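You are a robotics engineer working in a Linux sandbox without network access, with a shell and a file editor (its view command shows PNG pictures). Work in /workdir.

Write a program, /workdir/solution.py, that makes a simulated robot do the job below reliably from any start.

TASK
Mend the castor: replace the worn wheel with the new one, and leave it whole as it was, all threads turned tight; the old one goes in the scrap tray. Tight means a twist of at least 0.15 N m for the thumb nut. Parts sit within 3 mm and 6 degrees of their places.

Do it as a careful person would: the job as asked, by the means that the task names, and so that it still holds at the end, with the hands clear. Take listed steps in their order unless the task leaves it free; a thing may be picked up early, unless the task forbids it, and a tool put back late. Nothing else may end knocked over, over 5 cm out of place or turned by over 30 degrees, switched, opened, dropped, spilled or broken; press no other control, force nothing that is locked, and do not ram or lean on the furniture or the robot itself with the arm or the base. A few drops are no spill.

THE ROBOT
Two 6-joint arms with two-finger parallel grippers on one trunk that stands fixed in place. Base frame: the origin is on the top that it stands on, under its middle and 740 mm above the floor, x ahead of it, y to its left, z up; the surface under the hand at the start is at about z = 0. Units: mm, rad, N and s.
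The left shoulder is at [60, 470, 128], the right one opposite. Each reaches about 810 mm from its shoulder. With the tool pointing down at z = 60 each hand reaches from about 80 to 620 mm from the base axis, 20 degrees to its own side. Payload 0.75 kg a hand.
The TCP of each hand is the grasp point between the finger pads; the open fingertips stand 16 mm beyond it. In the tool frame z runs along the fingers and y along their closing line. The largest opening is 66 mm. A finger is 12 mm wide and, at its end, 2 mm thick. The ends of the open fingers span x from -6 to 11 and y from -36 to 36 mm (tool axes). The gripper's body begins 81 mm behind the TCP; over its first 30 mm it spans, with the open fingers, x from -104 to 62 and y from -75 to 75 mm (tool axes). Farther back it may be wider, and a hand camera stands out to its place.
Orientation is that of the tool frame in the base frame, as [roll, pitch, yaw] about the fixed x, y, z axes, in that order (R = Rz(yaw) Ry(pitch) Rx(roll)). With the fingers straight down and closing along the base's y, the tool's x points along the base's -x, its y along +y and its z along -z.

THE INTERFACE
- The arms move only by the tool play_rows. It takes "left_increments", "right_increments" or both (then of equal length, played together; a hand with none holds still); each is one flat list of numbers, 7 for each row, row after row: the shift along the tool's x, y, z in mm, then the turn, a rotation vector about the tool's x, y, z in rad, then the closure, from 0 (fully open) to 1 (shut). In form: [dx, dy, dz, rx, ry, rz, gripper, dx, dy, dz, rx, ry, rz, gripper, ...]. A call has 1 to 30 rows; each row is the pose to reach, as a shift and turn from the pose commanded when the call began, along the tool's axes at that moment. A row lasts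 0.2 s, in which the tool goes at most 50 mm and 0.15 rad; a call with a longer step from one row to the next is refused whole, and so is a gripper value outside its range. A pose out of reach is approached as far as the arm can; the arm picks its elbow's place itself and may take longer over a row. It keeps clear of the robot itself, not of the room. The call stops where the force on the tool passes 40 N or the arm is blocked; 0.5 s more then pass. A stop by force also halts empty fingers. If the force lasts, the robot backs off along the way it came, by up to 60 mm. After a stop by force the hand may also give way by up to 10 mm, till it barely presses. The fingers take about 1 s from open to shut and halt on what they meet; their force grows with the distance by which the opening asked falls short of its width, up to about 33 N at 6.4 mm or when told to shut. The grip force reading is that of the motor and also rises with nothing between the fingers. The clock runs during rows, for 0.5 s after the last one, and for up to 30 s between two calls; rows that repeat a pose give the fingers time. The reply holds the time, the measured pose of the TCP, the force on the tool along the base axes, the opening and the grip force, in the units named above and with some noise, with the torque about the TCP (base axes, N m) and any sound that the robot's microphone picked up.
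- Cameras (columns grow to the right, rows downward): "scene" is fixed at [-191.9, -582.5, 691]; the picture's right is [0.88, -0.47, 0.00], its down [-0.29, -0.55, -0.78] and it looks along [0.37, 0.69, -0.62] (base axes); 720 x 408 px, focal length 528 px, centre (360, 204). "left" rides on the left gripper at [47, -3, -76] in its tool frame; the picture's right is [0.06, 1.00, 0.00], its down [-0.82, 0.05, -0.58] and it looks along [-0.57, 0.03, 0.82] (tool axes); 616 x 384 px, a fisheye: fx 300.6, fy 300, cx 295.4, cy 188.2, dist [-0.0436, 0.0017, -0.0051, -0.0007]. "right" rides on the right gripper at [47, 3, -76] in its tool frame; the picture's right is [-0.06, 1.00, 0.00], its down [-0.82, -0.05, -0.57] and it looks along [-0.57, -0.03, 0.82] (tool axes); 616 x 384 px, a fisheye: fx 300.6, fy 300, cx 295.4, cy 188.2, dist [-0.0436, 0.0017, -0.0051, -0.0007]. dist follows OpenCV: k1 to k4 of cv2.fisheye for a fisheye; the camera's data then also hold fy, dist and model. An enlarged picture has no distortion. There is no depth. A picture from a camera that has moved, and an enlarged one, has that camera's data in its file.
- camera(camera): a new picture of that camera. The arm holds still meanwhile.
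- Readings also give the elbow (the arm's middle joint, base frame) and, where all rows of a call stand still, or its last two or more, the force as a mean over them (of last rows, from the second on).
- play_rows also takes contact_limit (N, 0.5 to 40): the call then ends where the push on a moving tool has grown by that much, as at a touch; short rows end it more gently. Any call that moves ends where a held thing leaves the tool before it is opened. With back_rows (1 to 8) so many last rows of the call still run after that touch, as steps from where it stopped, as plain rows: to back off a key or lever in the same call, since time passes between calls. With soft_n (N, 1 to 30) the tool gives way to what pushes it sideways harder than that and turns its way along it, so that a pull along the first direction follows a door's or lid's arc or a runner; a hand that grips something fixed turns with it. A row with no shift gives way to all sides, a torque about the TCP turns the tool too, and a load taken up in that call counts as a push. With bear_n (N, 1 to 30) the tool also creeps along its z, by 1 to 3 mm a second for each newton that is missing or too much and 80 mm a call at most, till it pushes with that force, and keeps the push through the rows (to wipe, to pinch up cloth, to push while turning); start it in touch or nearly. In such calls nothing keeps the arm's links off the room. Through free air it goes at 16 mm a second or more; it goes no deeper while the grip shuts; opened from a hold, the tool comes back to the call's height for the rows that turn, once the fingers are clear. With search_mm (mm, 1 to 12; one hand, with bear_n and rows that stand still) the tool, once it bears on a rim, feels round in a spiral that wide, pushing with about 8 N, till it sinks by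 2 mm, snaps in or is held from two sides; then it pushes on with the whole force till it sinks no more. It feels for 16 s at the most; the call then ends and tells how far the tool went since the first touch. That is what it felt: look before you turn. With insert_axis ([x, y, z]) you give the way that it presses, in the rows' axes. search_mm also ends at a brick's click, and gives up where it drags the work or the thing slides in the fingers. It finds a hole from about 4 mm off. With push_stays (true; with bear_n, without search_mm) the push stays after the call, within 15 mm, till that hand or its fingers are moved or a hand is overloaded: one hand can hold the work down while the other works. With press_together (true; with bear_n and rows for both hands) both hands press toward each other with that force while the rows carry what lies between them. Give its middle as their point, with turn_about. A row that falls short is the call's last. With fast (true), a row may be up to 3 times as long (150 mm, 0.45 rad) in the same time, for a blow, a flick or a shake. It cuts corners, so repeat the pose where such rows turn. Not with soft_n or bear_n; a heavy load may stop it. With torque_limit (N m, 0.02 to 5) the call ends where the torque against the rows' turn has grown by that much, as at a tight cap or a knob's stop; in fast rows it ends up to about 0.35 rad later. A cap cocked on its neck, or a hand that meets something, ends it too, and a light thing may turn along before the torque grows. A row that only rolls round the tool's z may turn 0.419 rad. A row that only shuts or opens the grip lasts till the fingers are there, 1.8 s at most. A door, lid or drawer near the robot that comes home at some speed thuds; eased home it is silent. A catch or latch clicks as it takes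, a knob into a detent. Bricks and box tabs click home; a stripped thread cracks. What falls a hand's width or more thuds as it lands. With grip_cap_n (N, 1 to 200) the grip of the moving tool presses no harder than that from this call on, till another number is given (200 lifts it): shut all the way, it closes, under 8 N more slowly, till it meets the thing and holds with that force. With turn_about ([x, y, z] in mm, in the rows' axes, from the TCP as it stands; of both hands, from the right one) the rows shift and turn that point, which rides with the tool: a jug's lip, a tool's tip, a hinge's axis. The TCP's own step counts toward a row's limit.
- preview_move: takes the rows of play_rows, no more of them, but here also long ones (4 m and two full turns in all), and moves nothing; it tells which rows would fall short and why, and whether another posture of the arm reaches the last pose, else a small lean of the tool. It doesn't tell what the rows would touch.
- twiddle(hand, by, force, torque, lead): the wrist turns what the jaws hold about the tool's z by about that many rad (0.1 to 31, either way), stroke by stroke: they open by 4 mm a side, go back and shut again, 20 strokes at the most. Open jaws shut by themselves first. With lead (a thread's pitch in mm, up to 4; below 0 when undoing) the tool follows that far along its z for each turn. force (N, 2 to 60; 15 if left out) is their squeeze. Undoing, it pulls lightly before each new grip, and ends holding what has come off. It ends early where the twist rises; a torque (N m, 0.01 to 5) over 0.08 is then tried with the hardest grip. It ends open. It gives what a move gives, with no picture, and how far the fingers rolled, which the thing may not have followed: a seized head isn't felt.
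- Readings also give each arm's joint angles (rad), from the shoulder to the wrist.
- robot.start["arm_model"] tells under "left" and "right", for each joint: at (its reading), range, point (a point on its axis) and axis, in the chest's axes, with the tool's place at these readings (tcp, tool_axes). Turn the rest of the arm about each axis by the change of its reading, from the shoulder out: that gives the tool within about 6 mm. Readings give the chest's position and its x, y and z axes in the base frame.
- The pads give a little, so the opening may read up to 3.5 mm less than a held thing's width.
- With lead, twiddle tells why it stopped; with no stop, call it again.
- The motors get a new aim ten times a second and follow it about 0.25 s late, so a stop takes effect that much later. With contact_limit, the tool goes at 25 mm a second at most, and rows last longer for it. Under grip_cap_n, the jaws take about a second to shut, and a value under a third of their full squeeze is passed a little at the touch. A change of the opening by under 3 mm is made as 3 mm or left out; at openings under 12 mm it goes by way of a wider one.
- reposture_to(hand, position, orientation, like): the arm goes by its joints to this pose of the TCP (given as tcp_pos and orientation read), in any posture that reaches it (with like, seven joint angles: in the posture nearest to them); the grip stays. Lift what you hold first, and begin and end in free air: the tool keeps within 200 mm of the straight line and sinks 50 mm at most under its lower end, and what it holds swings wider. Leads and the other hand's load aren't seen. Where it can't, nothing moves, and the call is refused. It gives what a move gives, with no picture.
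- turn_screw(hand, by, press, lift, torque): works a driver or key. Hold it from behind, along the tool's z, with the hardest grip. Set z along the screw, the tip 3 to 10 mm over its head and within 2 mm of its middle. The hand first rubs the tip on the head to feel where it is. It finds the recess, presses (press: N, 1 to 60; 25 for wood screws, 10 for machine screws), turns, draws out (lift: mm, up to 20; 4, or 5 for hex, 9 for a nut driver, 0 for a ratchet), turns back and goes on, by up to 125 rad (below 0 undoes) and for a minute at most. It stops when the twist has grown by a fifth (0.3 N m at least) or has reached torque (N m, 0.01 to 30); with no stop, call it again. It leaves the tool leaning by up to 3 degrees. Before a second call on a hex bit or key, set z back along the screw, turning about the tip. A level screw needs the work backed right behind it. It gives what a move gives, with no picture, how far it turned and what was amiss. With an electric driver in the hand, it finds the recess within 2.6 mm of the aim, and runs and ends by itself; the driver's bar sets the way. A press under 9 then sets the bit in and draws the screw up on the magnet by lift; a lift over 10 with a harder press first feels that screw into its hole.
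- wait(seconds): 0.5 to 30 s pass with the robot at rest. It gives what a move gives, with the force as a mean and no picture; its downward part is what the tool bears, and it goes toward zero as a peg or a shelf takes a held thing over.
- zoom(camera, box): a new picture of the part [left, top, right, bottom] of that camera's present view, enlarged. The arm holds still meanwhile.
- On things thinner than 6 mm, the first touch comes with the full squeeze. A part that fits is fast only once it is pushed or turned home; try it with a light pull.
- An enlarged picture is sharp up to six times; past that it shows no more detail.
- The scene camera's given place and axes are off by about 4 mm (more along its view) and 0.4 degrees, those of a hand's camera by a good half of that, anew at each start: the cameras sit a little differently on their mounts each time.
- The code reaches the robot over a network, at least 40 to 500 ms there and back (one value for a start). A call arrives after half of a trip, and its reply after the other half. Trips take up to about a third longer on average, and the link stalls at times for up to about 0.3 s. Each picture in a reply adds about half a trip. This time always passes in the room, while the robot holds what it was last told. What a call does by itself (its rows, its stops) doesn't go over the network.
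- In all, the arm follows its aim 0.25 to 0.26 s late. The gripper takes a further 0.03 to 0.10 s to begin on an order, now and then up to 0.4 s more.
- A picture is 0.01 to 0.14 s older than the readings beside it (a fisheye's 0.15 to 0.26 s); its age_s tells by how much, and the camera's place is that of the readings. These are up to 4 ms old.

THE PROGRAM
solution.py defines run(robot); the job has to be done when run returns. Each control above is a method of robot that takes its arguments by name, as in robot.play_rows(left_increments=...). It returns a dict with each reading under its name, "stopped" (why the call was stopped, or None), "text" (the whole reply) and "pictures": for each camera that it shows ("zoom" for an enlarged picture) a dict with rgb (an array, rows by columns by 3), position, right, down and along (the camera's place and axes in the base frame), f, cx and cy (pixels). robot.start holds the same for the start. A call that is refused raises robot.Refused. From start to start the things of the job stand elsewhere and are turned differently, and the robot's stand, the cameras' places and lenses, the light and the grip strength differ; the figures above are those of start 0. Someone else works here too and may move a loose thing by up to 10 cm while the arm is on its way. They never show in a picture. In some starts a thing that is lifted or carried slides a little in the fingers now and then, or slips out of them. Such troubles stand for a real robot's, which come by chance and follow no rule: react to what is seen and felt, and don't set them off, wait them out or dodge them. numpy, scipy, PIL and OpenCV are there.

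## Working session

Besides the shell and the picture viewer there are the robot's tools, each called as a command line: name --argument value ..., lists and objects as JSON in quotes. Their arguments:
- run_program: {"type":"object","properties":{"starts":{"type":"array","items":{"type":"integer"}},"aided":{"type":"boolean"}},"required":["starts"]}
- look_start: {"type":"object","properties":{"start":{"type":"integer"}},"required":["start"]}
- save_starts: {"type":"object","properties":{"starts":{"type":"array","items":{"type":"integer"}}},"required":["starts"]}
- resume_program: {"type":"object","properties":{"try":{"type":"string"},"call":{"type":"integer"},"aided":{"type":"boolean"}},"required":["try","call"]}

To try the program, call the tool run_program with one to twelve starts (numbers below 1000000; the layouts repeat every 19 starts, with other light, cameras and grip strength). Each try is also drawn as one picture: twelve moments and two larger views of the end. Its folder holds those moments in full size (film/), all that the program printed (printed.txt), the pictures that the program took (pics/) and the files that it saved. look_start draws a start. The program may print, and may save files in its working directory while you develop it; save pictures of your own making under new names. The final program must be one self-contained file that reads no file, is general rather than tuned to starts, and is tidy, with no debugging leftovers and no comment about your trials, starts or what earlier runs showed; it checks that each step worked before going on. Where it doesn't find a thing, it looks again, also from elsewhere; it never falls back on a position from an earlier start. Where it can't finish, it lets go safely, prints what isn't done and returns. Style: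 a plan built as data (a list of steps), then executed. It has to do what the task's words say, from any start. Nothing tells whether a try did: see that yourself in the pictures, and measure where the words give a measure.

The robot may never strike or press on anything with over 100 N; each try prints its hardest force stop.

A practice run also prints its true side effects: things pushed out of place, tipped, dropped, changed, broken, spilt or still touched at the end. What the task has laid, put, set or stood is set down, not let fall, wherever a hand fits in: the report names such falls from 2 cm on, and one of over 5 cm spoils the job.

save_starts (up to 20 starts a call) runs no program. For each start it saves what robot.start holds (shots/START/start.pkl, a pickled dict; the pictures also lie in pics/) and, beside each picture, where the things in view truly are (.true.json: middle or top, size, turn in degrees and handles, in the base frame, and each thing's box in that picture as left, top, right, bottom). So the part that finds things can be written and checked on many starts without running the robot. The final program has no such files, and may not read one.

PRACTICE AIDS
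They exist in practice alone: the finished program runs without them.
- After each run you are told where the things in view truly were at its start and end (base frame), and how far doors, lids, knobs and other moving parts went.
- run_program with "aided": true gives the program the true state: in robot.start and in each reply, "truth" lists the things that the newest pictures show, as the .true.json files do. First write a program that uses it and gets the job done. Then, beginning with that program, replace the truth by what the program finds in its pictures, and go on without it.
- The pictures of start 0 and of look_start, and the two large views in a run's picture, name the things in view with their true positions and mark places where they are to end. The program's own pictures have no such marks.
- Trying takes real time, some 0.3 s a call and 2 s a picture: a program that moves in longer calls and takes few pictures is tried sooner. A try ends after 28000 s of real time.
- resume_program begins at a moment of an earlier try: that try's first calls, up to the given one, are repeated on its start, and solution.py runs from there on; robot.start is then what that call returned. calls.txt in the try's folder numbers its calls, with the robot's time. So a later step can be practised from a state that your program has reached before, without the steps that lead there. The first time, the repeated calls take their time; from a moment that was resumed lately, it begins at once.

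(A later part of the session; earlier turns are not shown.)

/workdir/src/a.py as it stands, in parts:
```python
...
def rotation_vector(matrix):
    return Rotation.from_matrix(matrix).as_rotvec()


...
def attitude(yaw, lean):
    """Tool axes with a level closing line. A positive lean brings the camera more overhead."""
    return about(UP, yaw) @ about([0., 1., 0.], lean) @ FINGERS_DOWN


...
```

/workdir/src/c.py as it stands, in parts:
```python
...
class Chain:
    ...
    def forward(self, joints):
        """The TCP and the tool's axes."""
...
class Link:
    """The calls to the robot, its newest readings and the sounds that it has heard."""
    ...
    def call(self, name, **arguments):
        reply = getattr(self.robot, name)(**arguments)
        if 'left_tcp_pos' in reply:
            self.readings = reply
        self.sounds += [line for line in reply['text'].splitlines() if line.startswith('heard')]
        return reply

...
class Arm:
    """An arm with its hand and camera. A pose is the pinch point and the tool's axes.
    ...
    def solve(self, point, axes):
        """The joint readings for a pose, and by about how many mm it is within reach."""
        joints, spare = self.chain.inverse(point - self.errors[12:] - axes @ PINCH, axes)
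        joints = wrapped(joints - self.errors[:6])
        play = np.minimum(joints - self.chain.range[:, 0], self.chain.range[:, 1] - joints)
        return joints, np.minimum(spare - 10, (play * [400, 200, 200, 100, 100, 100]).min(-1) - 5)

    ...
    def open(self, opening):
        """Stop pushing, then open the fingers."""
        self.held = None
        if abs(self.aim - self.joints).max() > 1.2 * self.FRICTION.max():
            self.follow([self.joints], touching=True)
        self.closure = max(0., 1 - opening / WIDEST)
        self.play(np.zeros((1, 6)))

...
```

```bash
cd /workdir; grep -h ' fit ' runs/022_start3/log.txt runs/022_start1/log.txt | cut -c10-150 | awk '{k=$0; if(k!=p)print; p=k}' | sed 's/  */ /g; s/[()]//g' | head -110
```

```text
new wheel from [-28.4 151.7 0. ] to [-28.4 151.6 -0. ] tilt 0.0 sup 1.00 [-28, 152, 0, 0]
cap from [ 0. 0. 75.] to [-0.1 0. 74. ] tilt -0.0 sup 0.98 [0, 0, 75, 0]
cap from [ 0. 0. 75.] to [ 0.4 0.1 73.7] tilt 0.0 sup 0.97 [0, 0, 75, 0]
cap from [ 124.6 -124.7 128.2] to [ 124.2 -125. 126.7] tilt -2.7 sup 0.66 [122, -127, 127, 1]
cap from [ 124.6 -124.7 128.2] to [ 124.2 -125. 126.6] tilt -2.6 sup 0.66 [122, -127, 127, 1]
cap from [ 125. -125. 0.] to [ 124.6 -125.8 -1.1] tilt -0.0 sup 0.64 [122, -128, 0, 0]
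thumb nut from [ 0. 0. 82.] to [-0.5 0.2 83.6] tilt 0.0 sup 0.66 [0, 0, 82, 0]
thumb nut from [ 0. 0. 85.3] to [-0.4 1.1 84.9] tilt 0.0 sup 0.84 [0, 0, 84, 0]
thumb nut from [ 0. 0. 86.7] to [-0.3 1. 86.3] tilt 0.0 sup 0.90 [0, 0, 86, 0]
thumb nut from [ 0. 0. 88.1] to [-0.4 1. 88. ] tilt 0.0 sup 0.95 [0, 0, 88, 0]
thumb nut from [ 0. 0. 88.] to [-0.2 0.8 91.3] tilt 0.0 sup 0.89 [0, 0, 89, 0]
thumb nut from [-73.2 -97.5 130.2] to [-74.3 -98. 131.1] tilt 0.2 sup 0.61 [-76, -97, 131, 1]
thumb nut from [-73.2 -97.5 130.2] to [-74.7 -97.9 131.8] tilt 0.1 sup 0.60 [-76, -97, 131, 1]
thumb nut from [ -75. -100. 0.] to [ -74.1 -100.1 0.1] tilt -0.0 sup 0.90 [-77, -99, 0, 0]
spacer from [ 73.9 125.2 134.9] to [ 73.4 125.2 134.6] tilt -0.0 sup 0.43 [74, 125, 134, 1]
spacer from [ 73.9 125.2 134.9] to [ 73.5 125.2 134.5] tilt -0.1 sup 0.43 [74, 125, 134, 1]
spacer from [ 75. 125. 0.] to [ 75.5 125. 0.3] tilt 0.0 sup 0.71 [76, 125, 0, 0]
worn wheel from [ -4. -238.2 127.4] to [ -4.7 -238.4 128.2] tilt -0.6 sup 0.77 [-3, -238, 127, 1]
worn wheel from [ -4. -238.2 127.4] to [ -4.7 -238.4 128.5] tilt 0.3 sup 0.77 [-3, -238, 127, 1]
worn wheel from [ -0.7 -239.8 4. ] to [ 0.5 -240.9 4.8] tilt -0.0 sup 1.00 [2, -240, 4, 0]
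 the new wheel real 128 s
new wheel from [-28.4 151.6 -0. ] to [-28. 151.4 -1.2] tilt 0.0 sup 1.00 [-28, 152, 0, 0]
new wheel from [-28. 151.4 -1.2] to [-28.1 151.6 -2.1] tilt 0.0 sup 1.00 [-28, 152, 0, 0]
new wheel from [ 0.5 -0.6 129.1] to [ -0.1 -0.7 128.8] tilt 0.1 sup 1.00 [-1, -1, 131, 0]
new wheel from [ -0.5 -0.3 103.7] to [ -0.1 -0.3 103.8] tilt 0.4 sup 1.00 [0, 0, 106, 0]
new wheel from [ 0. 0. 52.] to [ 0.4 -0.4 50. ] tilt 0.0 sup 1.00 [0, 0, 52, 0]
 the spacer real 153 s
spacer from [ 75.5 125. 0.3] to [ 75.5 124.7 0.5] tilt 0.0 sup 0.62 [76, 125, 0, 0]
spacer from [ 75.5 124.7 0.5] to [ 74.4 124.6 1.8] tilt -0.0 sup 0.97 [76, 125, 0, 0]
spacer from [ -0.6 0.2 132. ] to [ -0.5 0.2 131.5] tilt -0.0 sup 0.60 [1, 0, 130, 0]
spacer from [ -0.6 0.2 132. ] to [ -0.4 0.2 131.3] tilt -0.5 sup 0.58 [1, 0, 130, 0]
spacer from [ -0. -1.3 104.1] to [ 0. -0.9 103. ] tilt -0.8 sup 0.53 [1, 0, 101, 1]
spacer from [ -0. -1.3 104.1] to [ 0.2 -0.9 102.6] tilt -1.4 sup 0.52 [1, 0, 101, 1]
spacer from [ 0. 0. 74.] to [ 0.6 -0.2 73.5] tilt 0.0 sup 0.82 [0, 0, 74, 0]
thumb nut from [ -74.1 -100.1 0.1] to [-77.3 -99.1 0.2] tilt 0.0 sup 0.96 [-77, -99, 0, 0]
thumb nut from [-77.3 -99.1 0.2] to [-78.7 -99.2 0.9] tilt -0.0 sup 1.00 [-77, -99, 0, 0]
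thumb nut from [ -1. 0.6 128.8] to [ -1.4 0.3 128.7] tilt -0.3 sup 0.65 [0, 0, 128, 0]
thumb nut from [ -1. 0.6 128.8] to [ -1.3 0.3 128.7] tilt -0.3 sup 0.65 [0, 0, 128, 0]
thumb nut from [ -0.5 0.4 103.3] to [ -0.8 0.7 103.3] tilt -0.4 sup 0.66 [1, 1, 102, 0]
thumb nut from [ -0.5 0.4 103.3] to [ -0.8 0.7 103.3] tilt -0.3 sup 0.65 [1, 1, 102, 0]
thumb nut from [ 0. 0. 90.] to [-0.8 0.2 91.2] tilt -0.0 sup 0.64 [0, 0, 90, 0]
thumb nut from [ 0. 0. 91.2] to [ 0.4 0. 92. ] tilt 0.0 sup 0.68 [0, 0, 90, 0]
thumb nut from [ 0. 0. 90.] to [ 0.3 0. 91.9] tilt -0.0 sup 0.69 [0, 0, 90, 0]
thumb nut from [ 0. 0. 88.2] to [ 0.8 -0.2 89.4] tilt 0.0 sup 0.89 [0, 0, 88, 0]
thumb nut from [ 0. 0. 87.6] to [ 0.6 -0.1 87.4] tilt 0.0 sup 0.95 [0, 0, 86, 0]
thumb nut from [ 0. 0. 85.7] to [ 1. -0.1 85.8] tilt -0.0 sup 1.00 [0, 0, 85, 0]
thumb nut from [ 0. 0. 84.] to [ 0.8 -0.2 84. ] tilt -0.0 sup 0.87 [0, 0, 83, 0]
thumb nut from [ 0. 0. 82.] to [ 0.5 -0.1 83.8] tilt -0.0 sup 0.73 [0, 0, 82, 0]
cap from [ 124.6 -125.8 -1.1] to [ 122.7 -129.7 -2.5] tilt -0.0 sup 0.71 [122, -128, 0, 0]
cap from [ 122.7 -129.7 -2.5] to [ 123.3 -129.9 -2.4] tilt -0.0 sup 0.68 [122, -128, 0, 0]
cap from [ 0.5 0.3 126.5] to [ -0.4 -0. 127.9] tilt -1.9 sup 0.62 [-1, 0, 129, 1]
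cap from [ 0.5 0.3 126.5] to [ -0.6 -0. 128.1] tilt -2.5 sup 0.62 [-1, 0, 129, 1]
cap from [ 0.8 0.4 103.9] to [ 0.4 0.8 104. ] tilt -2.1 sup 0.60 [0, 1, 105, 0]
cap from [ 0.8 0.4 103.9] to [ 0.4 0.8 104. ] tilt -1.8 sup 0.60 [0, 1, 105, 0]
cap from [ 0. 0. 75.] to [ 1.2 -0. 73.1] tilt -0.0 sup 0.97 [0, 0, 75, 0]
new wheel from [ 48.2 167.5 0. ] to [ 48.2 167.3 -0. ] tilt 0.0 sup 1.00 [51, 169, 0, 0]
cap from [ 0. 0. 75.] to [-0. 0. 75.2] tilt 0.0 sup 1.00 [0, 0, 75, 0]
cap from [ 0. 0. 75.] to [ 0. 0.1 74.7] tilt -0.0 sup 1.00 [0, 0, 75, 0]
cap from [-50.1 122.7 129.3] to [-50.3 123. 127.2] tilt -0.2 sup 0.70 [-49, 123, 129, 1]
cap from [-50.1 122.7 129.3] to [-50.2 123.1 126.7] tilt -1.8 sup 0.70 [-49, 123, 129, 1]
cap from [-50. 125. 0.] to [-50. 126. -1.3] tilt -0.0 sup 0.87 [-49, 126, 0, 0]
thumb nut from [ 0. 0. 82.] to [-0.5 0.2 87.9] tilt -0.0 sup 1.00 [0, 0, 82, 0]
thumb nut from [ 0. 0. 87.9] to [-0.5 0.3 90.2] tilt -0.0 sup 1.00 [0, 0, 84, 0]
thumb nut from [ 0. 0. 90.] to [-0.5 0.3 91. ] tilt -0.0 sup 1.00 [0, 0, 85, 0]
thumb nut from [ 0. 0. 90.] to [-0.5 0.4 91.7] tilt -0.0 sup 1.00 [0, 0, 86, 0]
thumb nut from [ 0. 0. 90.] to [-0.3 0.4 90. ] tilt -0.0 sup 0.98 [0, 0, 88, 0]
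thumb nut from [ 0. 0. 90.] to [-0.3 0.4 91.8] tilt -0.0 sup 0.97 [0, 0, 90, 0]
thumb nut from [-50.5 222.1 132. ] to [-48.7 222.4 131. ] tilt -2.9 sup 0.63 [-46, 222, 132, 2]
thumb nut from [-50.5 222.1 132. ] to [-48.5 222.5 130.2] tilt -2.5 sup 0.63 [-46, 222, 132, 2]
thumb nut from [-50. 225. 0.] to [-50.1 225.6 0.1] tilt 0.0 sup 0.95 [-48, 225, 0, 0]
spacer from [147.9 198.9 134. ] to [147.6 198.7 133.5] tilt 0.1 sup 0.66 [149, 197, 134, 1]
spacer from [147.9 198.9 134. ] to [147.6 198.7 133.5] tilt -0.3 sup 0.66 [149, 197, 134, 1]
spacer from [150. 200. 0.] to [150.6 199.3 0.1] tilt -0.0 sup 0.70 [153, 197, 0, 0]
worn wheel from [ 0.7 -235.9 130. ] to [ 0.2 -236.1 130.7] tilt -2.4 sup 0.76 [-3, -237, 128, 1]
worn wheel from [ 0.7 -235.9 130. ] to [ 0.2 -236.1 130.9] tilt -1.7 sup 0.75 [-3, -237, 128, 1]
worn wheel from [ 2.2 -236.1 4. ] to [ 2.7 -235.8 6. ] tilt -0.0 sup 1.00 [0, -236, 4, 0]
 the new wheel real 181 s
new wheel from [ 48.2 167.3 -0. ] to [ 49.2 169.3 -1.6] tilt 0.0 sup 1.00 [51, 169, 0, 0]
new wheel from [ 49.2 169.3 -1.6] to [ 49.1 169.3 -2.6] tilt 0.0 sup 1.00 [51, 169, 0, 0]
new wheel from [ 2.4 -0.1 124.5] to [ 2.1 0.4 125.1] tilt -0.0 sup 0.98 [2, 0, 127, 1]
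new wheel from [ 2.4 -0.1 124.5] to [ 2. 0.4 125.1] tilt 0.0 sup 0.98 [2, 0, 127, 1]
new wheel from [ -0.2 -0.3 102.2] to [ -0. -0.4 101.9] tilt 0.5 sup 1.00 [0, -1, 104, 0]
new wheel from [ -0.2 -0.3 102.2] to [ -0. -0.4 101.8] tilt 0.4 sup 1.00 [0, -1, 104, 0]
new wheel from [ 0. 0. 52.] to [ 0.6 0.2 49.9] tilt 0.0 sup 1.00 [0, 0, 52, 0]
 the spacer real 207 s
spacer from [150.6 199.3 0.1] to [150.7 199.2 0.3] tilt -0.0 sup 0.73 [153, 197, 0, 0]
spacer from [150.7 199.2 0.3] to [151. 198.5 -0.1] tilt -0.0 sup 0.88 [153, 197, 0, 0]
spacer from [ -0.6 -0.3 130.7] to [ -2.2 -0.5 131. ] tilt -0.8 sup 0.43 [-1, 0, 126, 0]
spacer from [ -0.6 -0.3 130.7] to [ -1.7 -0.2 127. ] tilt -1.1 sup 0.55 [-1, 0, 126, 0]
spacer from [ 0.4 0.1 103.3] to [ 0.3 0.1 103.3] tilt -0.9 sup 0.55 [1, 0, 103, 0]
spacer from [ 0.4 0.1 103.3] to [ 0.3 0.1 103.3] tilt -1.0 sup 0.55 [1, 0, 103, 0]
spacer from [ -4.1 -0.1 128.5] to [ -3.2 -0.4 128.5] tilt 0.3 sup 0.23 [-5, 0, 122, 30]
spacer from [ -4.1 -0.1 128.5] to [ -2.5 0.1 124.6] tilt 0.3 sup 0.29 [-5, 0, 122, 30]
spacer from [ 0.7 -0.5 103.3] to [ 1.2 -0.7 103.2] tilt 0.3 sup 0.23 [0, 0, 97, 30]
spacer from [ 0.7 -0.5 103.3] to [ 2. -0.3 98.7] tilt 0.4 sup 0.30 [0, 0, 97, 30]
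spacer from [ -2.6 0.6 126.5] to [ -2.8 0.2 126.6] tilt 0.6 sup 0.28 [-3, 1, 117, 30]
spacer from [ -2.6 0.6 126.5] to [ -2.2 0.7 121.5] tilt 0.1 sup 0.31 [-3, 1, 117, 30]
spacer from [ 31.9 -168.2 4. ] to [ 31.8 -169.2 4. ] tilt -0.0 sup 0.13 [19, -10, 74, 0]
spacer from [ 98.8 261. 0. ] to [102.4 259.5 0. ] tilt 0.0 sup 0.10 [19, -10, 74, 0]
spacer from [164.5 16.8 0. ] to [165.1 19.4 0. ] tilt 0.0 sup 0.36 [19, -10, 74, 0]
spacer from [118.8 12.1 0. ] to [118.2 11.6 -0. ] tilt -0.0 sup 0.12 [19, -10, 74, 0]
spacer from [ -6.8 -227.2 4. ] to [ -7.6 -225.6 4. ] tilt 0.0 sup 0.24 [19, -10, 74, 0]
spacer from [118.8 9.9 0. ] to [123.3 8.6 0.1] tilt -0.0 sup 0.07 [19, -10, 74, 0]
spacer from [ 77.9 -218.9 0. ] to [ 75.4 -218.3 -0.1] tilt 0.0 sup 0.07 [19, -10, 74, 0]
spacer from [ 78.3 -218.6 0. ] to [ 78.2 -220.6 0. ] tilt 0.0 sup 0.04 [19, -10, 74, 0]
spacer from [120.1 9.5 0. ] to [124.4 9.1 0.1] tilt -0.0 sup 0.14 [19, -10, 74, 0]
spacer from [ 78.3 -214.1 0. ] to [ 77.9 -216.2 0. ] tilt -0.0 sup 0.04 [19, -10, 74, 0]
spacer from [120.4 2.3 0. ] to [118.9 3.8 -0. ] tilt -0.0 sup 0.12 [19, -10, 74, 0]
spacer from [ 6.4 -226.2 4. ] to [ 4.1 -229. 4.1] tilt 0.0 sup 0.08 [19, -10, 74, 0]
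spacer from [ 73. -210.4 0. ] to [ 70.8 -210.6 -0. ] tilt 0.0 sup 0.07 [19, -10, 74, 0]
```

```bash
cd /workdir; awk '/===== fit the spacer/{f=1} f' runs/022_start1/log.txt | grep -v 'align\|zoom' | head -42 | cut -c1-250 | sed 's/  */ /g'
```

```text
===== fit the spacer real 207 s
252 515s l fetch.hover.cross n19 [150.3 198.9 140.4] y0.60 t9.3 F[0 0 3] T0.01 w65.7
253 516s l fetch.open n1 [149.8 197.6 139.8] y0.60 t9.7 F[ 0 -1 2] T0.01 w45.9
 fit spacer from [150.6 199.3 0.1] to [150.7 199.2 0.3] tilt -0.0 sup 0.73 [((153), (197), 0, 0)]
255 519s l fetch.settle.glide n9 [150.2 196.6 27.9] y0.59 t9.2 F[0 0 2] T-0.01 w45.9
256 520s l fetch.settle.glide n1 [151.3 199.2 25.5] y0.60 t8.4 F[ 4 -3 -1] T0.02 w45.9
257 521s l fetch.settle.glide n1 [150.8 199.4 26.5] y0.60 t8.4 F[ 5 -4 -2] T-0.07 w45.9
 fit spacer from [150.7 199.2 0.3] to [151. 198.5 -0.1] tilt -0.0 sup 0.88 [((153), (197), 0, 0)]
259 522s l fetch.settle.glide n1 [149.2 199.4 19.5] y0.60 t8.9 F[ 0 -1 3] T0.01 w45.9
260 523s l fetch.settle.glide n1 [148.6 200.4 16.4] y0.60 t9.0 F[-2 3 0] T0.05 w45.9
261 524s l fetch.settle.glide n1 [148.9 200.7 15.9] y0.60 t8.6 F[ 0 0 -3] T0.01 w45.9
262 525s l fetch.settle.glide n1 [151.5 197.7 18.9] y0.60 t8.6 F[ 0 -1 -3] T-0.03 w45.9
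263 527s l fetch.settle.glide n6 [154.2 195.3 10.6] y0.60 t8.5 F[ 1 -1 3] T0.00 w45.9
264 528s l fetch.settle.glide n4 [151.5 198.7 6.3] y0.60 t8.7 F[ 1 -1 3] T0.04 w45.9
265 530s l fetch.shut n1 [151.1 200.4 4.8] y0.60 t8.5 F[ 2 -2 5] T-0.02 w28.5
266 533s l fetch.take_hold.lift.glide n12 [149.8 202.7 65.5] y0.60 t8.1 F[ 0 0 -4] T-0.01 w28.5 load[148.8 202.1 60.6] true[150 200 60 t1 y-38]
267 536s l fetch.take_hold.lift.glide n12 [149.7 201.8 130.9] y0.60 t8.3 F[ 1 0 -4] T-0.03 w28.5 load[148.7 201.2 126.1] true[150 199 126 t0 y-38]
268 540s l hover.cross n15 [ 98.4 92.2 189.4] y0.30 t8.0 F[-4 6 -3] T-0.01 w28.5 load[ 97.3 92. 184.6] true[97 91 184 t1 y-55]
269 544s l hover.cross n15 [ 0.7 -0.3 135.5] y-0.00 t8.1 F[ 1 -2 2] T0.01 w28.5 load[ -0.4 -0.3 130.6] true[-1 0 126 t0 y-72]
 fit spacer from [ -0.6 -0.3 130.7] to [ -2.2 -0.5 131. ] tilt -0.8 sup 0.43 [((-1), (0), 126, 0)]
 fit spacer from [ -0.6 -0.3 130.7] to [ -1.7 -0.2 127. ] tilt -1.1 sup 0.55 [((-1), (0), 126, 0)]
271 546s l slide_on.settle.glide n7 [ 1.6 -0. 107.9] y0.00 t8.6 F[ 1 -2 2] T-0.01 w28.5 load[-0.7 0.1 99.4] true[0 0 99 t0 y-72]
272 547s l slide_on.settle.glide n1 [ 1.1 1.3 107.7] y-0.00 t8.8 F[ 0 -4 -1] T0.00 w28.5 load[-1.2 1.5 99.2] true[-1 2 98 t1 y-72]
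273 548s l slide_on.settle.glide n1 [ 2.6 0. 111.8] y-0.00 t8.7 F[-1 1 -2] T0.02 w28.5 load[ 0.3 0.2 103.3] true[1 0 102 t0 y-72]
 fit spacer from [ 0.4 0.1 103.3] to [ 0.3 0.1 103.3] tilt -0.9 sup 0.55 [((1), (0), 103, 0)]
 fit spacer from [ 0.4 0.1 103.3] to [ 0.3 0.1 103.3] tilt -1.0 sup 0.55 [((1), (0), 103, 0)]
275 550s l slide_on.settle.glide n4 [ 3.5 -2.3 110.9] y0.00 t8.5 F[ 2 -6 1] T-0.01 w28.5 load[ 1.2 -2.3 102.4] true[2 -2 102 t0 y-72]
276 552s l slide_on.settle.glide n4 [ 2.6 0.5 105.1] y0.00 t8.6 F[ 3 -9 2] T0.00 w28.5 load[ 0.3 0.5 96.5] true[1 1 96 t0 y-72]
277 553s l slide_on.settle.glide n1 [ 2.4 0.9 105.2] y0.00 t8.6 F[ 1 -3 -4] T0.02 w28.5 load[ 0.1 1. 96.6] true[1 1 96 t0 y-72]
278 554s l slide_on.settle.glide n1 [ 2.4 2.1 105.8] y-0.00 t8.7 F[ 0 0 -5] T-0.02 w28.5 load[ 0. 2.2 97.2] true[0 2 96 t0 y-72]
279 555s l slide_on.settle.glide n1 [ 2.3 1.6 107.1] y-0.00 t8.7 F[ 1 -1 -4] T-0.02 w28.5 load[ 0. 1.6 98.6] true[0 2 98 t0 y-72]
280 557s l slide_on.glide n7 [ 2.8 -4. 103.3] y0.00 t8.5 F[2 0 8] T-0.00 w28.5 load[ 0.5 -4.2 94.8] true[1 -4 94 t1 y-72]
281 571s l slide_on.feel_in n5 [ 8.4 2.3 103. ] y-0.01 t8.6 F[-2 9 10] T-0.05 w28.5 load[ 6.1 2.2 94.5] true[7 3 94 t1 y-73] |the left tool went since the first touch: [6.0, 6.8, -0.2]
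282 573s l slide_on.glide n7 [11.3 0.3 97. ] y0.00 t8.3 F[ 0 12 19] T-0.08 w28.5 load[ 9. 0.2 88.4] true[9 0 82 t29 y-75]
283 590s l slide_on.feel_in n5 [17.8 -2.8 94. ] y0.10 t7.7 F[ 9 -10 8] T-0.03 w28.5 load[15.6 -3. 85.4] true[15 -3 79 t30 y-69] |the left tool went since the first touch: [6.0, -2.5, -3.1]
284 593s l slide_on.glide n9 [15.4 0.5 94.8] y0.04 t7.9 F[ 13 -12 12] T0.07 w28.5 load[13.2 0.2 86.2] true[13 0 80 t30 y-73]
!!!!! the spacer does not go on the axle
285 595s l lift.glide n9 [ -1.1 4. 123.7] y0.02 t8.9 F[-1 -1 -3] T0.01 w28.5 load[ -3.4 4. 115.1] true[-4 4 108 t31 y-74]
286 597s l hover.cross n5 [ -1.7 -0. 137.3] y0.00 t8.4 F[-1 6 -3] T0.02 w28.5 load[ -4. -0. 128.7] true[-5 0 122 t30 y-75]
 fit spacer from [ -4.1 -0.1 128.5] to [ -3.2 -0.4 128.5] tilt 0.3 sup 0.23 [((-5), (0), 122, 30)]
 fit spacer from [ -4.1 -0.1 128.5] to [ -2.5 0.1 124.6] tilt 0.3 sup 0.29 [((-5), (0), 122, 30)]
288 600s l slide_on.settle.glide n7 [ 1.8 -2.3 116. ] y-0.01 t8.3 F[ 0 -1 3] T-0.00 w28.5 load[ -0.4 -2.4 107.4] true[-1 -2 101 t30 y-76]
```

```bash
cd /workdir; cat > dev/e18.py <<'E'

def run(robot):
    import pickle
    link=Link(robot); rng=np.random.default_rng(1); out={}
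    arms=[Arm(link,s) for s in ('left','right')]; cmd={a.side:a.joints for a in arms}
    def go(a,q,n):
        q0=cmd[a.side]; t,R=a.chain.forward(q0); ts,Rs=a.chain.forward(q0+np.outer(np.arange(1,n+1)/n,q-q0))
        rows=np.c_[(ts-t)@R,rotation_vector(R.T@Rs),np.zeros(n)]
        r=link.call('play_rows',**{a.side+'_increments':rows.ravel().tolist()}); cmd[a.side]=q
        out.setdefault(a.side,[]).append((q,a.joints,n,bool(r['stopped']) or 'out of reach' in r['text']))
    for a in arms:
        go(a,a.solve(np.array([230,380*np.sign(a.chain.shoulder[1]),320.]),attitude(0,0))[0],25)
    for a in arms:
        sg=np.sign(a.chain.shoulder[1]); home=cmd[a.side]
        for p in ([215,40*sg,200.],[200,260*sg,170.]):
            c=a.solve(np.array(p),attitude(0,.15))[0]; go(a,c,20); d=np.zeros(6)
            for i in range(60 if abs(p[1])<100 else 30):
                mag=np.exp(rng.uniform(np.log(.0015),np.log(.05),6)); s=np.where(rng.random(6)<.5,1,-1)*mag
                s=np.where(abs(d+s)>.05,-s,s); d=d+s
                go(a,c+d,int(rng.choice([1,1,4])) if abs(s).max()<.03 else 4)
        go(a,home,20)
    pickle.dump(out,open('data.pkl','wb'))
E
cat src/a.py src/b.py src/c.py dev/e18.py > solution.py
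```

```text
(no output)
```

run_program --starts '[3,1,12,15]' --aided true

```text
start 3: the program ran to its end; ended at 285 s after 188 calls; force stops 0; side effects: none; picture: runs/023_start3/film.png
truly, at the start (base frame, mm): new wheel middle [212.0, 132.0, 11.0], turned -49.0 degrees; hub cap middle [240.0, -20.0, 87.0], turned -90.0 degrees; worn wheel middle [240.0, -20.0, 63.0], turned -90.0 degrees; scrap tray top [240.0, -260.0, 4.0], turned -90.0 degrees; leaflet middle [497.0, 86.0, 133.0], turned -77.0 degrees; scrap tray middle [240.0, -260.0, 20.0], turned -90.0 degrees
truly, at the end (base frame, mm): new wheel middle [212.0, 132.0, 11.0], turned -49.0 degrees; hub cap middle [240.0, -20.0, 87.0], turned -90.0 degrees; worn wheel middle [240.0, -20.0, 63.0], turned -90.0 degrees; scrap tray top [240.0, -260.0, 4.0], turned -90.0 degrees; scrap tray middle [240.0, -260.0, 20.0], turned -90.0 degrees

start 1: the program ran to its end; ended at 294 s after 188 calls; force stops 0; side effects: none; picture: runs/023_start1/film.png
truly, at the start (base frame, mm): new wheel middle [191.0, 199.0, 11.0], turned 28.0 degrees; hub cap middle [140.0, 30.0, 87.0], turned -90.0 degrees; worn wheel middle [140.0, 30.0, 63.0], turned -90.0 degrees; scrap tray top [140.0, -210.0, 4.0], turned -90.0 degrees; leaflet middle [404.0, -36.0, 133.0], turned -93.0 degrees; scrap tray middle [140.0, -210.0, 20.0], turned -90.0 degrees
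truly, at the end (base frame, mm): new wheel middle [191.0, 199.0, 11.0], turned 28.0 degrees; hub cap middle [140.0, 30.0, 87.0], turned -90.0 degrees; worn wheel middle [140.0, 30.0, 63.0], turned -90.0 degrees; scrap tray top [140.0, -210.0, 4.0], turned -90.0 degrees; scrap tray middle [140.0, -210.0, 20.0], turned -90.0 degrees

start 12: the program ran to its end; ended at 290 s after 188 calls; force stops 0; side effects: none; picture: runs/023_start12/film.png
truly, at the start (base frame, mm): new wheel middle [325.0, 258.0, 11.0], turned 136.0 degrees; hub cap middle [290.0, 30.0, 87.0], turned -90.0 degrees; worn wheel middle [290.0, 30.0, 63.0], turned -90.0 degrees; scrap tray top [290.0, -210.0, 4.0], turned -90.0 degrees; leaflet middle [519.0, 115.0, 133.0], turned -86.0 degrees; scrap tray middle [290.0, -210.0, 20.0], turned -90.0 degrees
truly, at the end (base frame, mm): new wheel middle [325.0, 258.0, 11.0], turned 136.0 degrees; hub cap middle [290.0, 30.0, 87.0], turned -90.0 degrees; worn wheel middle [290.0, 30.0, 63.0], turned -90.0 degrees; scrap tray top [290.0, -210.0, 4.0], turned -90.0 degrees; scrap tray middle [290.0, -210.0, 20.0], turned -90.0 degrees

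start 15: the program ran to its end; ended at 300 s after 188 calls; force stops 0; side effects: none; picture: runs/023_start15/film.png
truly, at the start (base frame, mm): new wheel middle [364.0, 126.0, 11.0], turned 132.0 degrees; hub cap middle [240.0, -20.0, 87.0], turned -90.0 degrees; worn wheel middle [240.0, -20.0, 63.0], turned -90.0 degrees; scrap tray top [240.0, -260.0, 4.0], turned -90.0 degrees; scrap tray middle [240.0, -260.0, 20.0], turned -90.0 degrees; leaflet middle [551.0, -58.0, 133.0], turned -94.0 degrees
truly, at the end (base frame, mm): new wheel middle [364.0, 126.0, 11.0], turned 132.0 degrees; hub cap middle [240.0, -20.0, 87.0], turned -90.0 degrees; worn wheel middle [240.0, -20.0, 63.0], turned -90.0 degrees; scrap tray top [240.0, -260.0, 4.0], turned -90.0 degrees; scrap tray middle [240.0, -260.0, 20.0], turned -90.0 degrees
```

```bash
cd /workdir; ls; cat mk.sh; wc -l src/*.py dev/*.py; ls runs | tail -20
```

```text
__pycache__
dev
mk.sh
pics
runs
shots
solution.py
src
start0
v
#!/bin/bash
# mk.sh [dev]
cd /workdir; cat src/a.py src/b.py src/c.py src/d.py > solution.py
if [ "$1" = dev ]; then cat dev/hook.py >> solution.py; fi
python3 -m py_compile solution.py
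   281 src/a.py
   205 src/b.py
   307 src/c.py
   610 src/d.py
    32 dev/ba0.py
    37 dev/ba1.py
    22 dev/cal1.py
    43 dev/cal2.py
    16 dev/col.py
    25 dev/e1.py
    27 dev/e10.py
    23 dev/e11.py
    12 dev/e12.py
    13 dev/e13.py
     9 dev/e14.py
    17 dev/e15.py
     8 dev/e16.py
    31 dev/e17.py
    22 dev/e18.py
    26 dev/e2.py
    23 dev/e3.py
    25 dev/e4.py
    25 dev/e5.py
    11 dev/e6.py
    15 dev/e7.py
    27 dev/e8.py
    17 dev/e9.py
    74 dev/hand0.py
    62 dev/hook.py
    42 dev/k1.py
    19 dev/kin0.py
    17 dev/leaf.py
    35 dev/lib0.py
    10 dev/off.py
    11 dev/plot.py
    14 dev/sheet.py
    38 dev/t1.py
    19 dev/t2.py
    28 dev/t3.py
    23 dev/t4.py
   108 dev/vis0.py
  2409 total
010_start3
011_start3
012_start3
013_start3
014_start3
015_start3
016_start3
017_start3
018_start3
019_start3
020_start3
021_start1
021_start12
021_start5
022_start1
022_start3
023_start1
023_start12
023_start15
023_start3
```

```bash
cd /workdir; cat src/a.py
```

```text
"""Mend a trolley castor: replace its worn wheel and put it together again.

The castor is clamped in a jig with its axle upright. On the axle sit, from below, the wheel,
a spacer, a thumb nut and a cap. PLAN, at the end of the file, lists the steps of the job.
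Units are mm, rad and N, in the robot's base frame.
"""
from dataclasses import dataclass
from typing import Callable

import cv2
import numpy as np
from scipy.spatial.transform import Rotation

# ---------------------------------------------------------------------------- geometry

UP = np.array([0., 0., 1.])
FINGERS_DOWN = np.diag([-1., 1., -1.])


def rotation(vector):
    vector = np.asarray(vector, float)
    return Rotation.from_rotvec(vector.reshape(-1, 3)).as_matrix().reshape(vector.shape + (3,))


def rotation_vector(matrix):
    return Rotation.from_matrix(matrix).as_rotvec()


def about(axis, angle):
    return rotation(np.multiply.outer(angle, axis))


def attitude(yaw, lean):
    """Tool axes with a level closing line. A positive lean brings the camera more overhead."""
    return about(UP, yaw) @ about([0., 1., 0.], lean) @ FINGERS_DOWN


def turned(matrix, vector):
    return (matrix @ np.asarray(vector, float)[..., None])[..., 0]


def angle_between(first, second, axis):
    """The turn about the axis that takes the first direction towards the second."""
    def dot(a, b):
        return np.sum(a * b, -1)
    return np.arctan2(dot(np.cross(first, second), axis),
                      dot(first, second) - dot(first, axis) * dot(second, axis))


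def wrapped(angle):
    return (angle + np.pi) % (2 * np.pi) - np.pi


def length(vector):
    return np.linalg.norm(vector, axis=-1)


def apart(first, second):
    """The level distance between two places."""
    return length(np.asarray(first)[..., :2] - np.asarray(second)[..., :2])


def at_height(place, height):
    return np.array([place[0], place[1], height], float)


def grid(*values):
    return np.stack(np.meshgrid(*values, indexing='ij'), -1).reshape(-1, len(values)).astype(float)


def ring(radius, height, count=48, middle=(0, 0)):
    angles = np.arange(count) * 2 * np.pi / count
    return np.c_[middle[0] + radius * np.cos(angles), middle[1] + radius * np.sin(angles),
                 np.full(count, float(height))]


def rim(xs, ys, height, count=5):
    """Points along the sides of a level rectangle."""
    return np.r_[grid(np.linspace(*xs, count), ys, [height]),
                 grid(xs, np.linspace(*ys, count)[1:-1], [height])]


def placed(points, stand):
    """Points of a thing in the base frame. A stand is its x, y and yaw on the bench."""
    stand = np.asarray(stand, float)
    return points @ about(UP, stand[..., 2]).swapaxes(-1, -2) + (stand * [1, 1, 0])[..., None, :]


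def seen_from(points, stand):
    """Points of the base frame in the frame of a thing."""
    return (points - stand * [1, 1, 0]) @ about(UP, stand[2])


def signed_distance(gaps):
    """The distance to a solid, from how far a point is beyond its sides; negative inside."""
    return length(np.maximum(gaps, 0)) + np.minimum(gaps.max(-1), 0)


def box_distance(points, low, high):
    return signed_distance(np.maximum(low - points, points - high))


def post_distance(points, middle, radius, top):
    return signed_distance(np.stack([apart(points, middle) - radius, points[..., 2] - top], -1))


# ---------------------------------------------------------------------------- colours

@dataclass(frozen=True)
class Colour:
    """A range of colours in a picture that is balanced to make the bench white."""
    hue: float
    hue_span: float
    saturation: tuple
    chroma: float = -1.
    brightest: float = 9.

    def likeness(self, rgb):
        """From 0 to 1: how well each pixel fits."""
        hsv = cv2.cvtColor(np.float32(rgb).reshape(1, -1, 3), cv2.COLOR_RGB2HSV)
        hue, saturation, value = np.moveaxis(hsv.reshape(rgb.shape), -1, 0)
        margins = [(self.hue_span - abs((hue - self.hue + 180) % 360 - 180)) / 10,
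                   (saturation - self.saturation[0]) / .3, (self.saturation[1] - saturation) / .2,
                   (saturation * value - self.chroma) / (self.chroma if self.chroma > 0 else .1),
                   (self.brightest - value) / .3]
        return np.clip(np.min(margins, 0) + .5, 0, 1)


GREEN = Colour(134, 35, (.27, 2), .05)
RED = Colour(2, 22, (.36, 2), .26)
BRASS = Colour(40, 17, (.3, 2), .11)
YELLOW = Colour(48, 9, (.45, 2), .2)
BLUE = Colour(219, 20, (.38, 2), .06)
DARK = Colour(0, 200, (-1, .55), brightest=.53)


@dataclass(frozen=True)
class Edge:
    """How an outline shows: a shade that rises outwards, and a test of the two sides."""
    shade: Callable
    sides: Callable


def edge_of(colour):
    return Edge(lambda rgb: -colour.likeness(rgb),
                lambda inner, outer: (colour.likeness(inner) > .5) & (colour.likeness(outer) < .5))


def blueness(rgb):
    return (rgb[..., 2] - rgb[..., 0]) / (rgb[..., 2] + rgb[..., 0] + .05)


PLATE_EDGE = Edge(lambda rgb: rgb[..., 0], lambda inner, outer:
                  (blueness(inner) > .06) & (blueness(outer) < .08) & (outer[..., 0] > .5))
BOLT_EDGE = Edge(lambda rgb: -rgb[..., 0], lambda inner, outer:
                 (blueness(outer) > .15) & (blueness(inner) < .12) & (inner[..., 0] > .35))
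FINGER_EDGE = Edge(lambda rgb: rgb.mean(-1), lambda inner, outer:
                   (inner.mean(-1) < .55) & (outer.mean(-1) > inner.mean(-1) + .25))

# ---------------------------------------------------------------------------- the things


@dataclass(frozen=True)
class Part:
    """A round part. Its place is the middle of its underside."""
    name: str
    radius: float
    height: float
    seat: float          # the height of its place on the axle
    tips: float          # how far over its place the fingertips hold it
    colour: Colour
    profile: tuple       # (radius, height) of the rings that bound its coloured region

    @property
    def outline(self):
        return np.concatenate([ring(radius, height) for radius, height in self.profile])

    @property
    def opening(self):
        """How far the fingers open to pass it."""
        return min(WIDEST, 2 * self.radius + 16)


CAP = Part('cap', 19.5, 25, 75, 5, GREEN, ((20.4, 0), (20.3, 19.3), (17, 22), (6, 25)))
NUT = Part('thumb nut', 12.3, 11, 82, 2, BRASS, ((12.4, 0), (12.4, 11)))
SPACER = Part('spacer', 15, 8, 74, 1, DARK, ((15, 0), (15, 8)))
WORN_WHEEL = Part('worn wheel', 28.5, 22, 52, 5, DARK, ((25, 0), (28.5, 5), (28.5, 17), (25, 22)))
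NEW_WHEEL = Part('new wheel', 28.5, 22, 52, 5, RED, ((20.5, 22),))

AXLE_TOP = 95.
THREAD_TOP = 90.     # the place of the nut where it leaves the thread
PITCH = 1.25

# The jig's frame has its origin under the axle and its x towards the clamp.
PLATE = np.array([[-44.8, -59.75, 0], [114.6, 59.75, 5.3]])
CLAMP = np.array([[66.4, -29.6, 48.7], [97.3, 29.6, 59.7]])
PILLAR = np.array([[62., -30., 0.], [98., 30., 65.]])
STEM = np.array([[25., -16., 0.], [66., 16., 57.]])
BOLTS = grid([-33.15, 102.9], [-48, 48])
JIG_SOLIDS = ([(grid(*PLATE.T), PLATE_EDGE), (grid(*CLAMP.T), PLATE_EDGE)]
              + [(ring(5.73, 10.15, 6, bolt), BOLT_EDGE) for bolt in BOLTS]
              + [(ring(5.8, 64.1, 6, bolt), BOLT_EDGE) for bolt in grid([81.9], [-20, 20])])

TRAY = np.array([[-65., -80., 0.], [65., 80., 40.]])
TRAY_FLOOR = 4.
TRAY_SOLIDS = [(np.concatenate([ring(12, height, 16, corner * (TRAY[1, :2] - inset))
                                for corner in grid([-1, 1], [-1, 1])
                                for height, inset in ((0, 16), (40, 12))]), edge_of(YELLOW))]

# The leaflet's frame has its origin at the middle of its front edge and its x to the back.
LEAFLET_SLOPE = np.radians(60)
LEAFLET = np.array([[0., -210., 0.], [195., 210., 265.]])


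def on_leaflet(*blots):
    """Points in drawings on the leaflet, each given by its place on the sheet and its radius."""
    flat = np.concatenate([ring(radius, 0, 6, (up, across)) for across, up, radius in blots])
    return flat @ about([0., 1., 0.], LEAFLET_SLOPE)


# A pattern lists points of a thing, a colour, and a weight for showing that colour there.
JIG_PATTERN = [(rim((-38, 106), (-52, 52), 5, 6), BLUE, 1.),
               (grid([70, 81, 92], [-8, 0, 8], [60]), BLUE, .3),
               (rim((-56, 124), (-70, 70), 0, 6), BLUE, -1.),
               (ring(12, 65, 8), BLUE, -.4)]
TRAY_PATTERN = [(np.r_[rim((-52, 52), (-67, 67), 30, 6), grid([-25, 25], [-35, 0, 35], [20])], YELLOW, 1.),
                (rim((-80, 80), (-95, 95), 20, 6), YELLOW, -.7)]
LEAFLET_PATTERN = [(on_leaflet((116, 125, 7), (47, 103, 17), (165, 90, 9), (-126, 35, 11)), GREEN, .6),
                   (on_leaflet((67, 224, 10)), RED, .15),
                   (on_leaflet((-186, 258, 6), (-150, 207, 8)), BRASS, .25)]

WORK_AREA = np.array([[-60., -450.], [520., 450.]])

# The robot's trunk and the feet of its arms, as posts: middle, radius and top.
ROBOT_POSTS = [((0, 0), 52, 115), ((-25, 0), 42, 400), ((60, 470), 100, 130), ((60, -470), 100, 130)]


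def leaflet_distance(points, stand):
    own = seen_from(points, stand)
    before_sheet = own[..., 2] * np.cos(LEAFLET_SLOPE) - own[..., 0] * np.sin(LEAFLET_SLOPE)
    return np.maximum(box_distance(own, *LEAFLET), before_sheet)


def tray_distance(points, stand):
    """The distance to the tray's walls."""
    own = seen_from(points, stand)
    return np.maximum(box_distance(own, *TRAY), (TRAY[1, :2] - 8 - abs(own[..., :2])).min(-1))


WIDEST = 66.
PINCH = np.array([1., 0., 11.])     # where the fingers take a part, in the tool's frame


def fingertips(opening):
    """The end of each finger, in the tool's frame."""
    half = np.r_[grid([-2.2, 7.7], [0, 1.7], [16.5]), grid([-5.7, 11.7], [0, 11.4], [-4])]
    return [(half + [0, opening / 2, 0]) * [1, side, 1] for side in (-1, 1)]


def fingers(opening):
    """Each whole finger, in the tool's frame."""
    root = np.r_[grid([-10, 16], [0, 24], [-28]), grid([-15, 21], [0, 38], [-52])] + [0, opening / 2, 0]
    return [np.r_[tip, root * [1, side, 1]] for tip, side in zip(fingertips(opening), (-1, 1))]


def hand_points(opening, point, axes):
    """Points all over the hand at some poses."""
    body = [grid(np.linspace(-104, 62, 6), np.linspace(-75, 75, 7), [-81]),
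            grid([-115, -25, 65], [-75, 0, 75], [-140]), grid([30, 62], [-20, 20], [-64])]
    return point[..., None, :] + (np.concatenate(fingers(opening) + body) - PINCH) @ axes.swapaxes(-1, -2)


def tips_below(axes):
    """How far the fingers reach below the pinch point."""
    return -((np.concatenate(fingertips(0)) - PINCH) @ axes.swapaxes(-1, -2))[..., 2].min(-1)


def pinch_for(part, place, axes):
    """The pinch point that holds a part at a place."""
    return place + np.multiply.outer(part.tips + tips_below(axes), UP)
```

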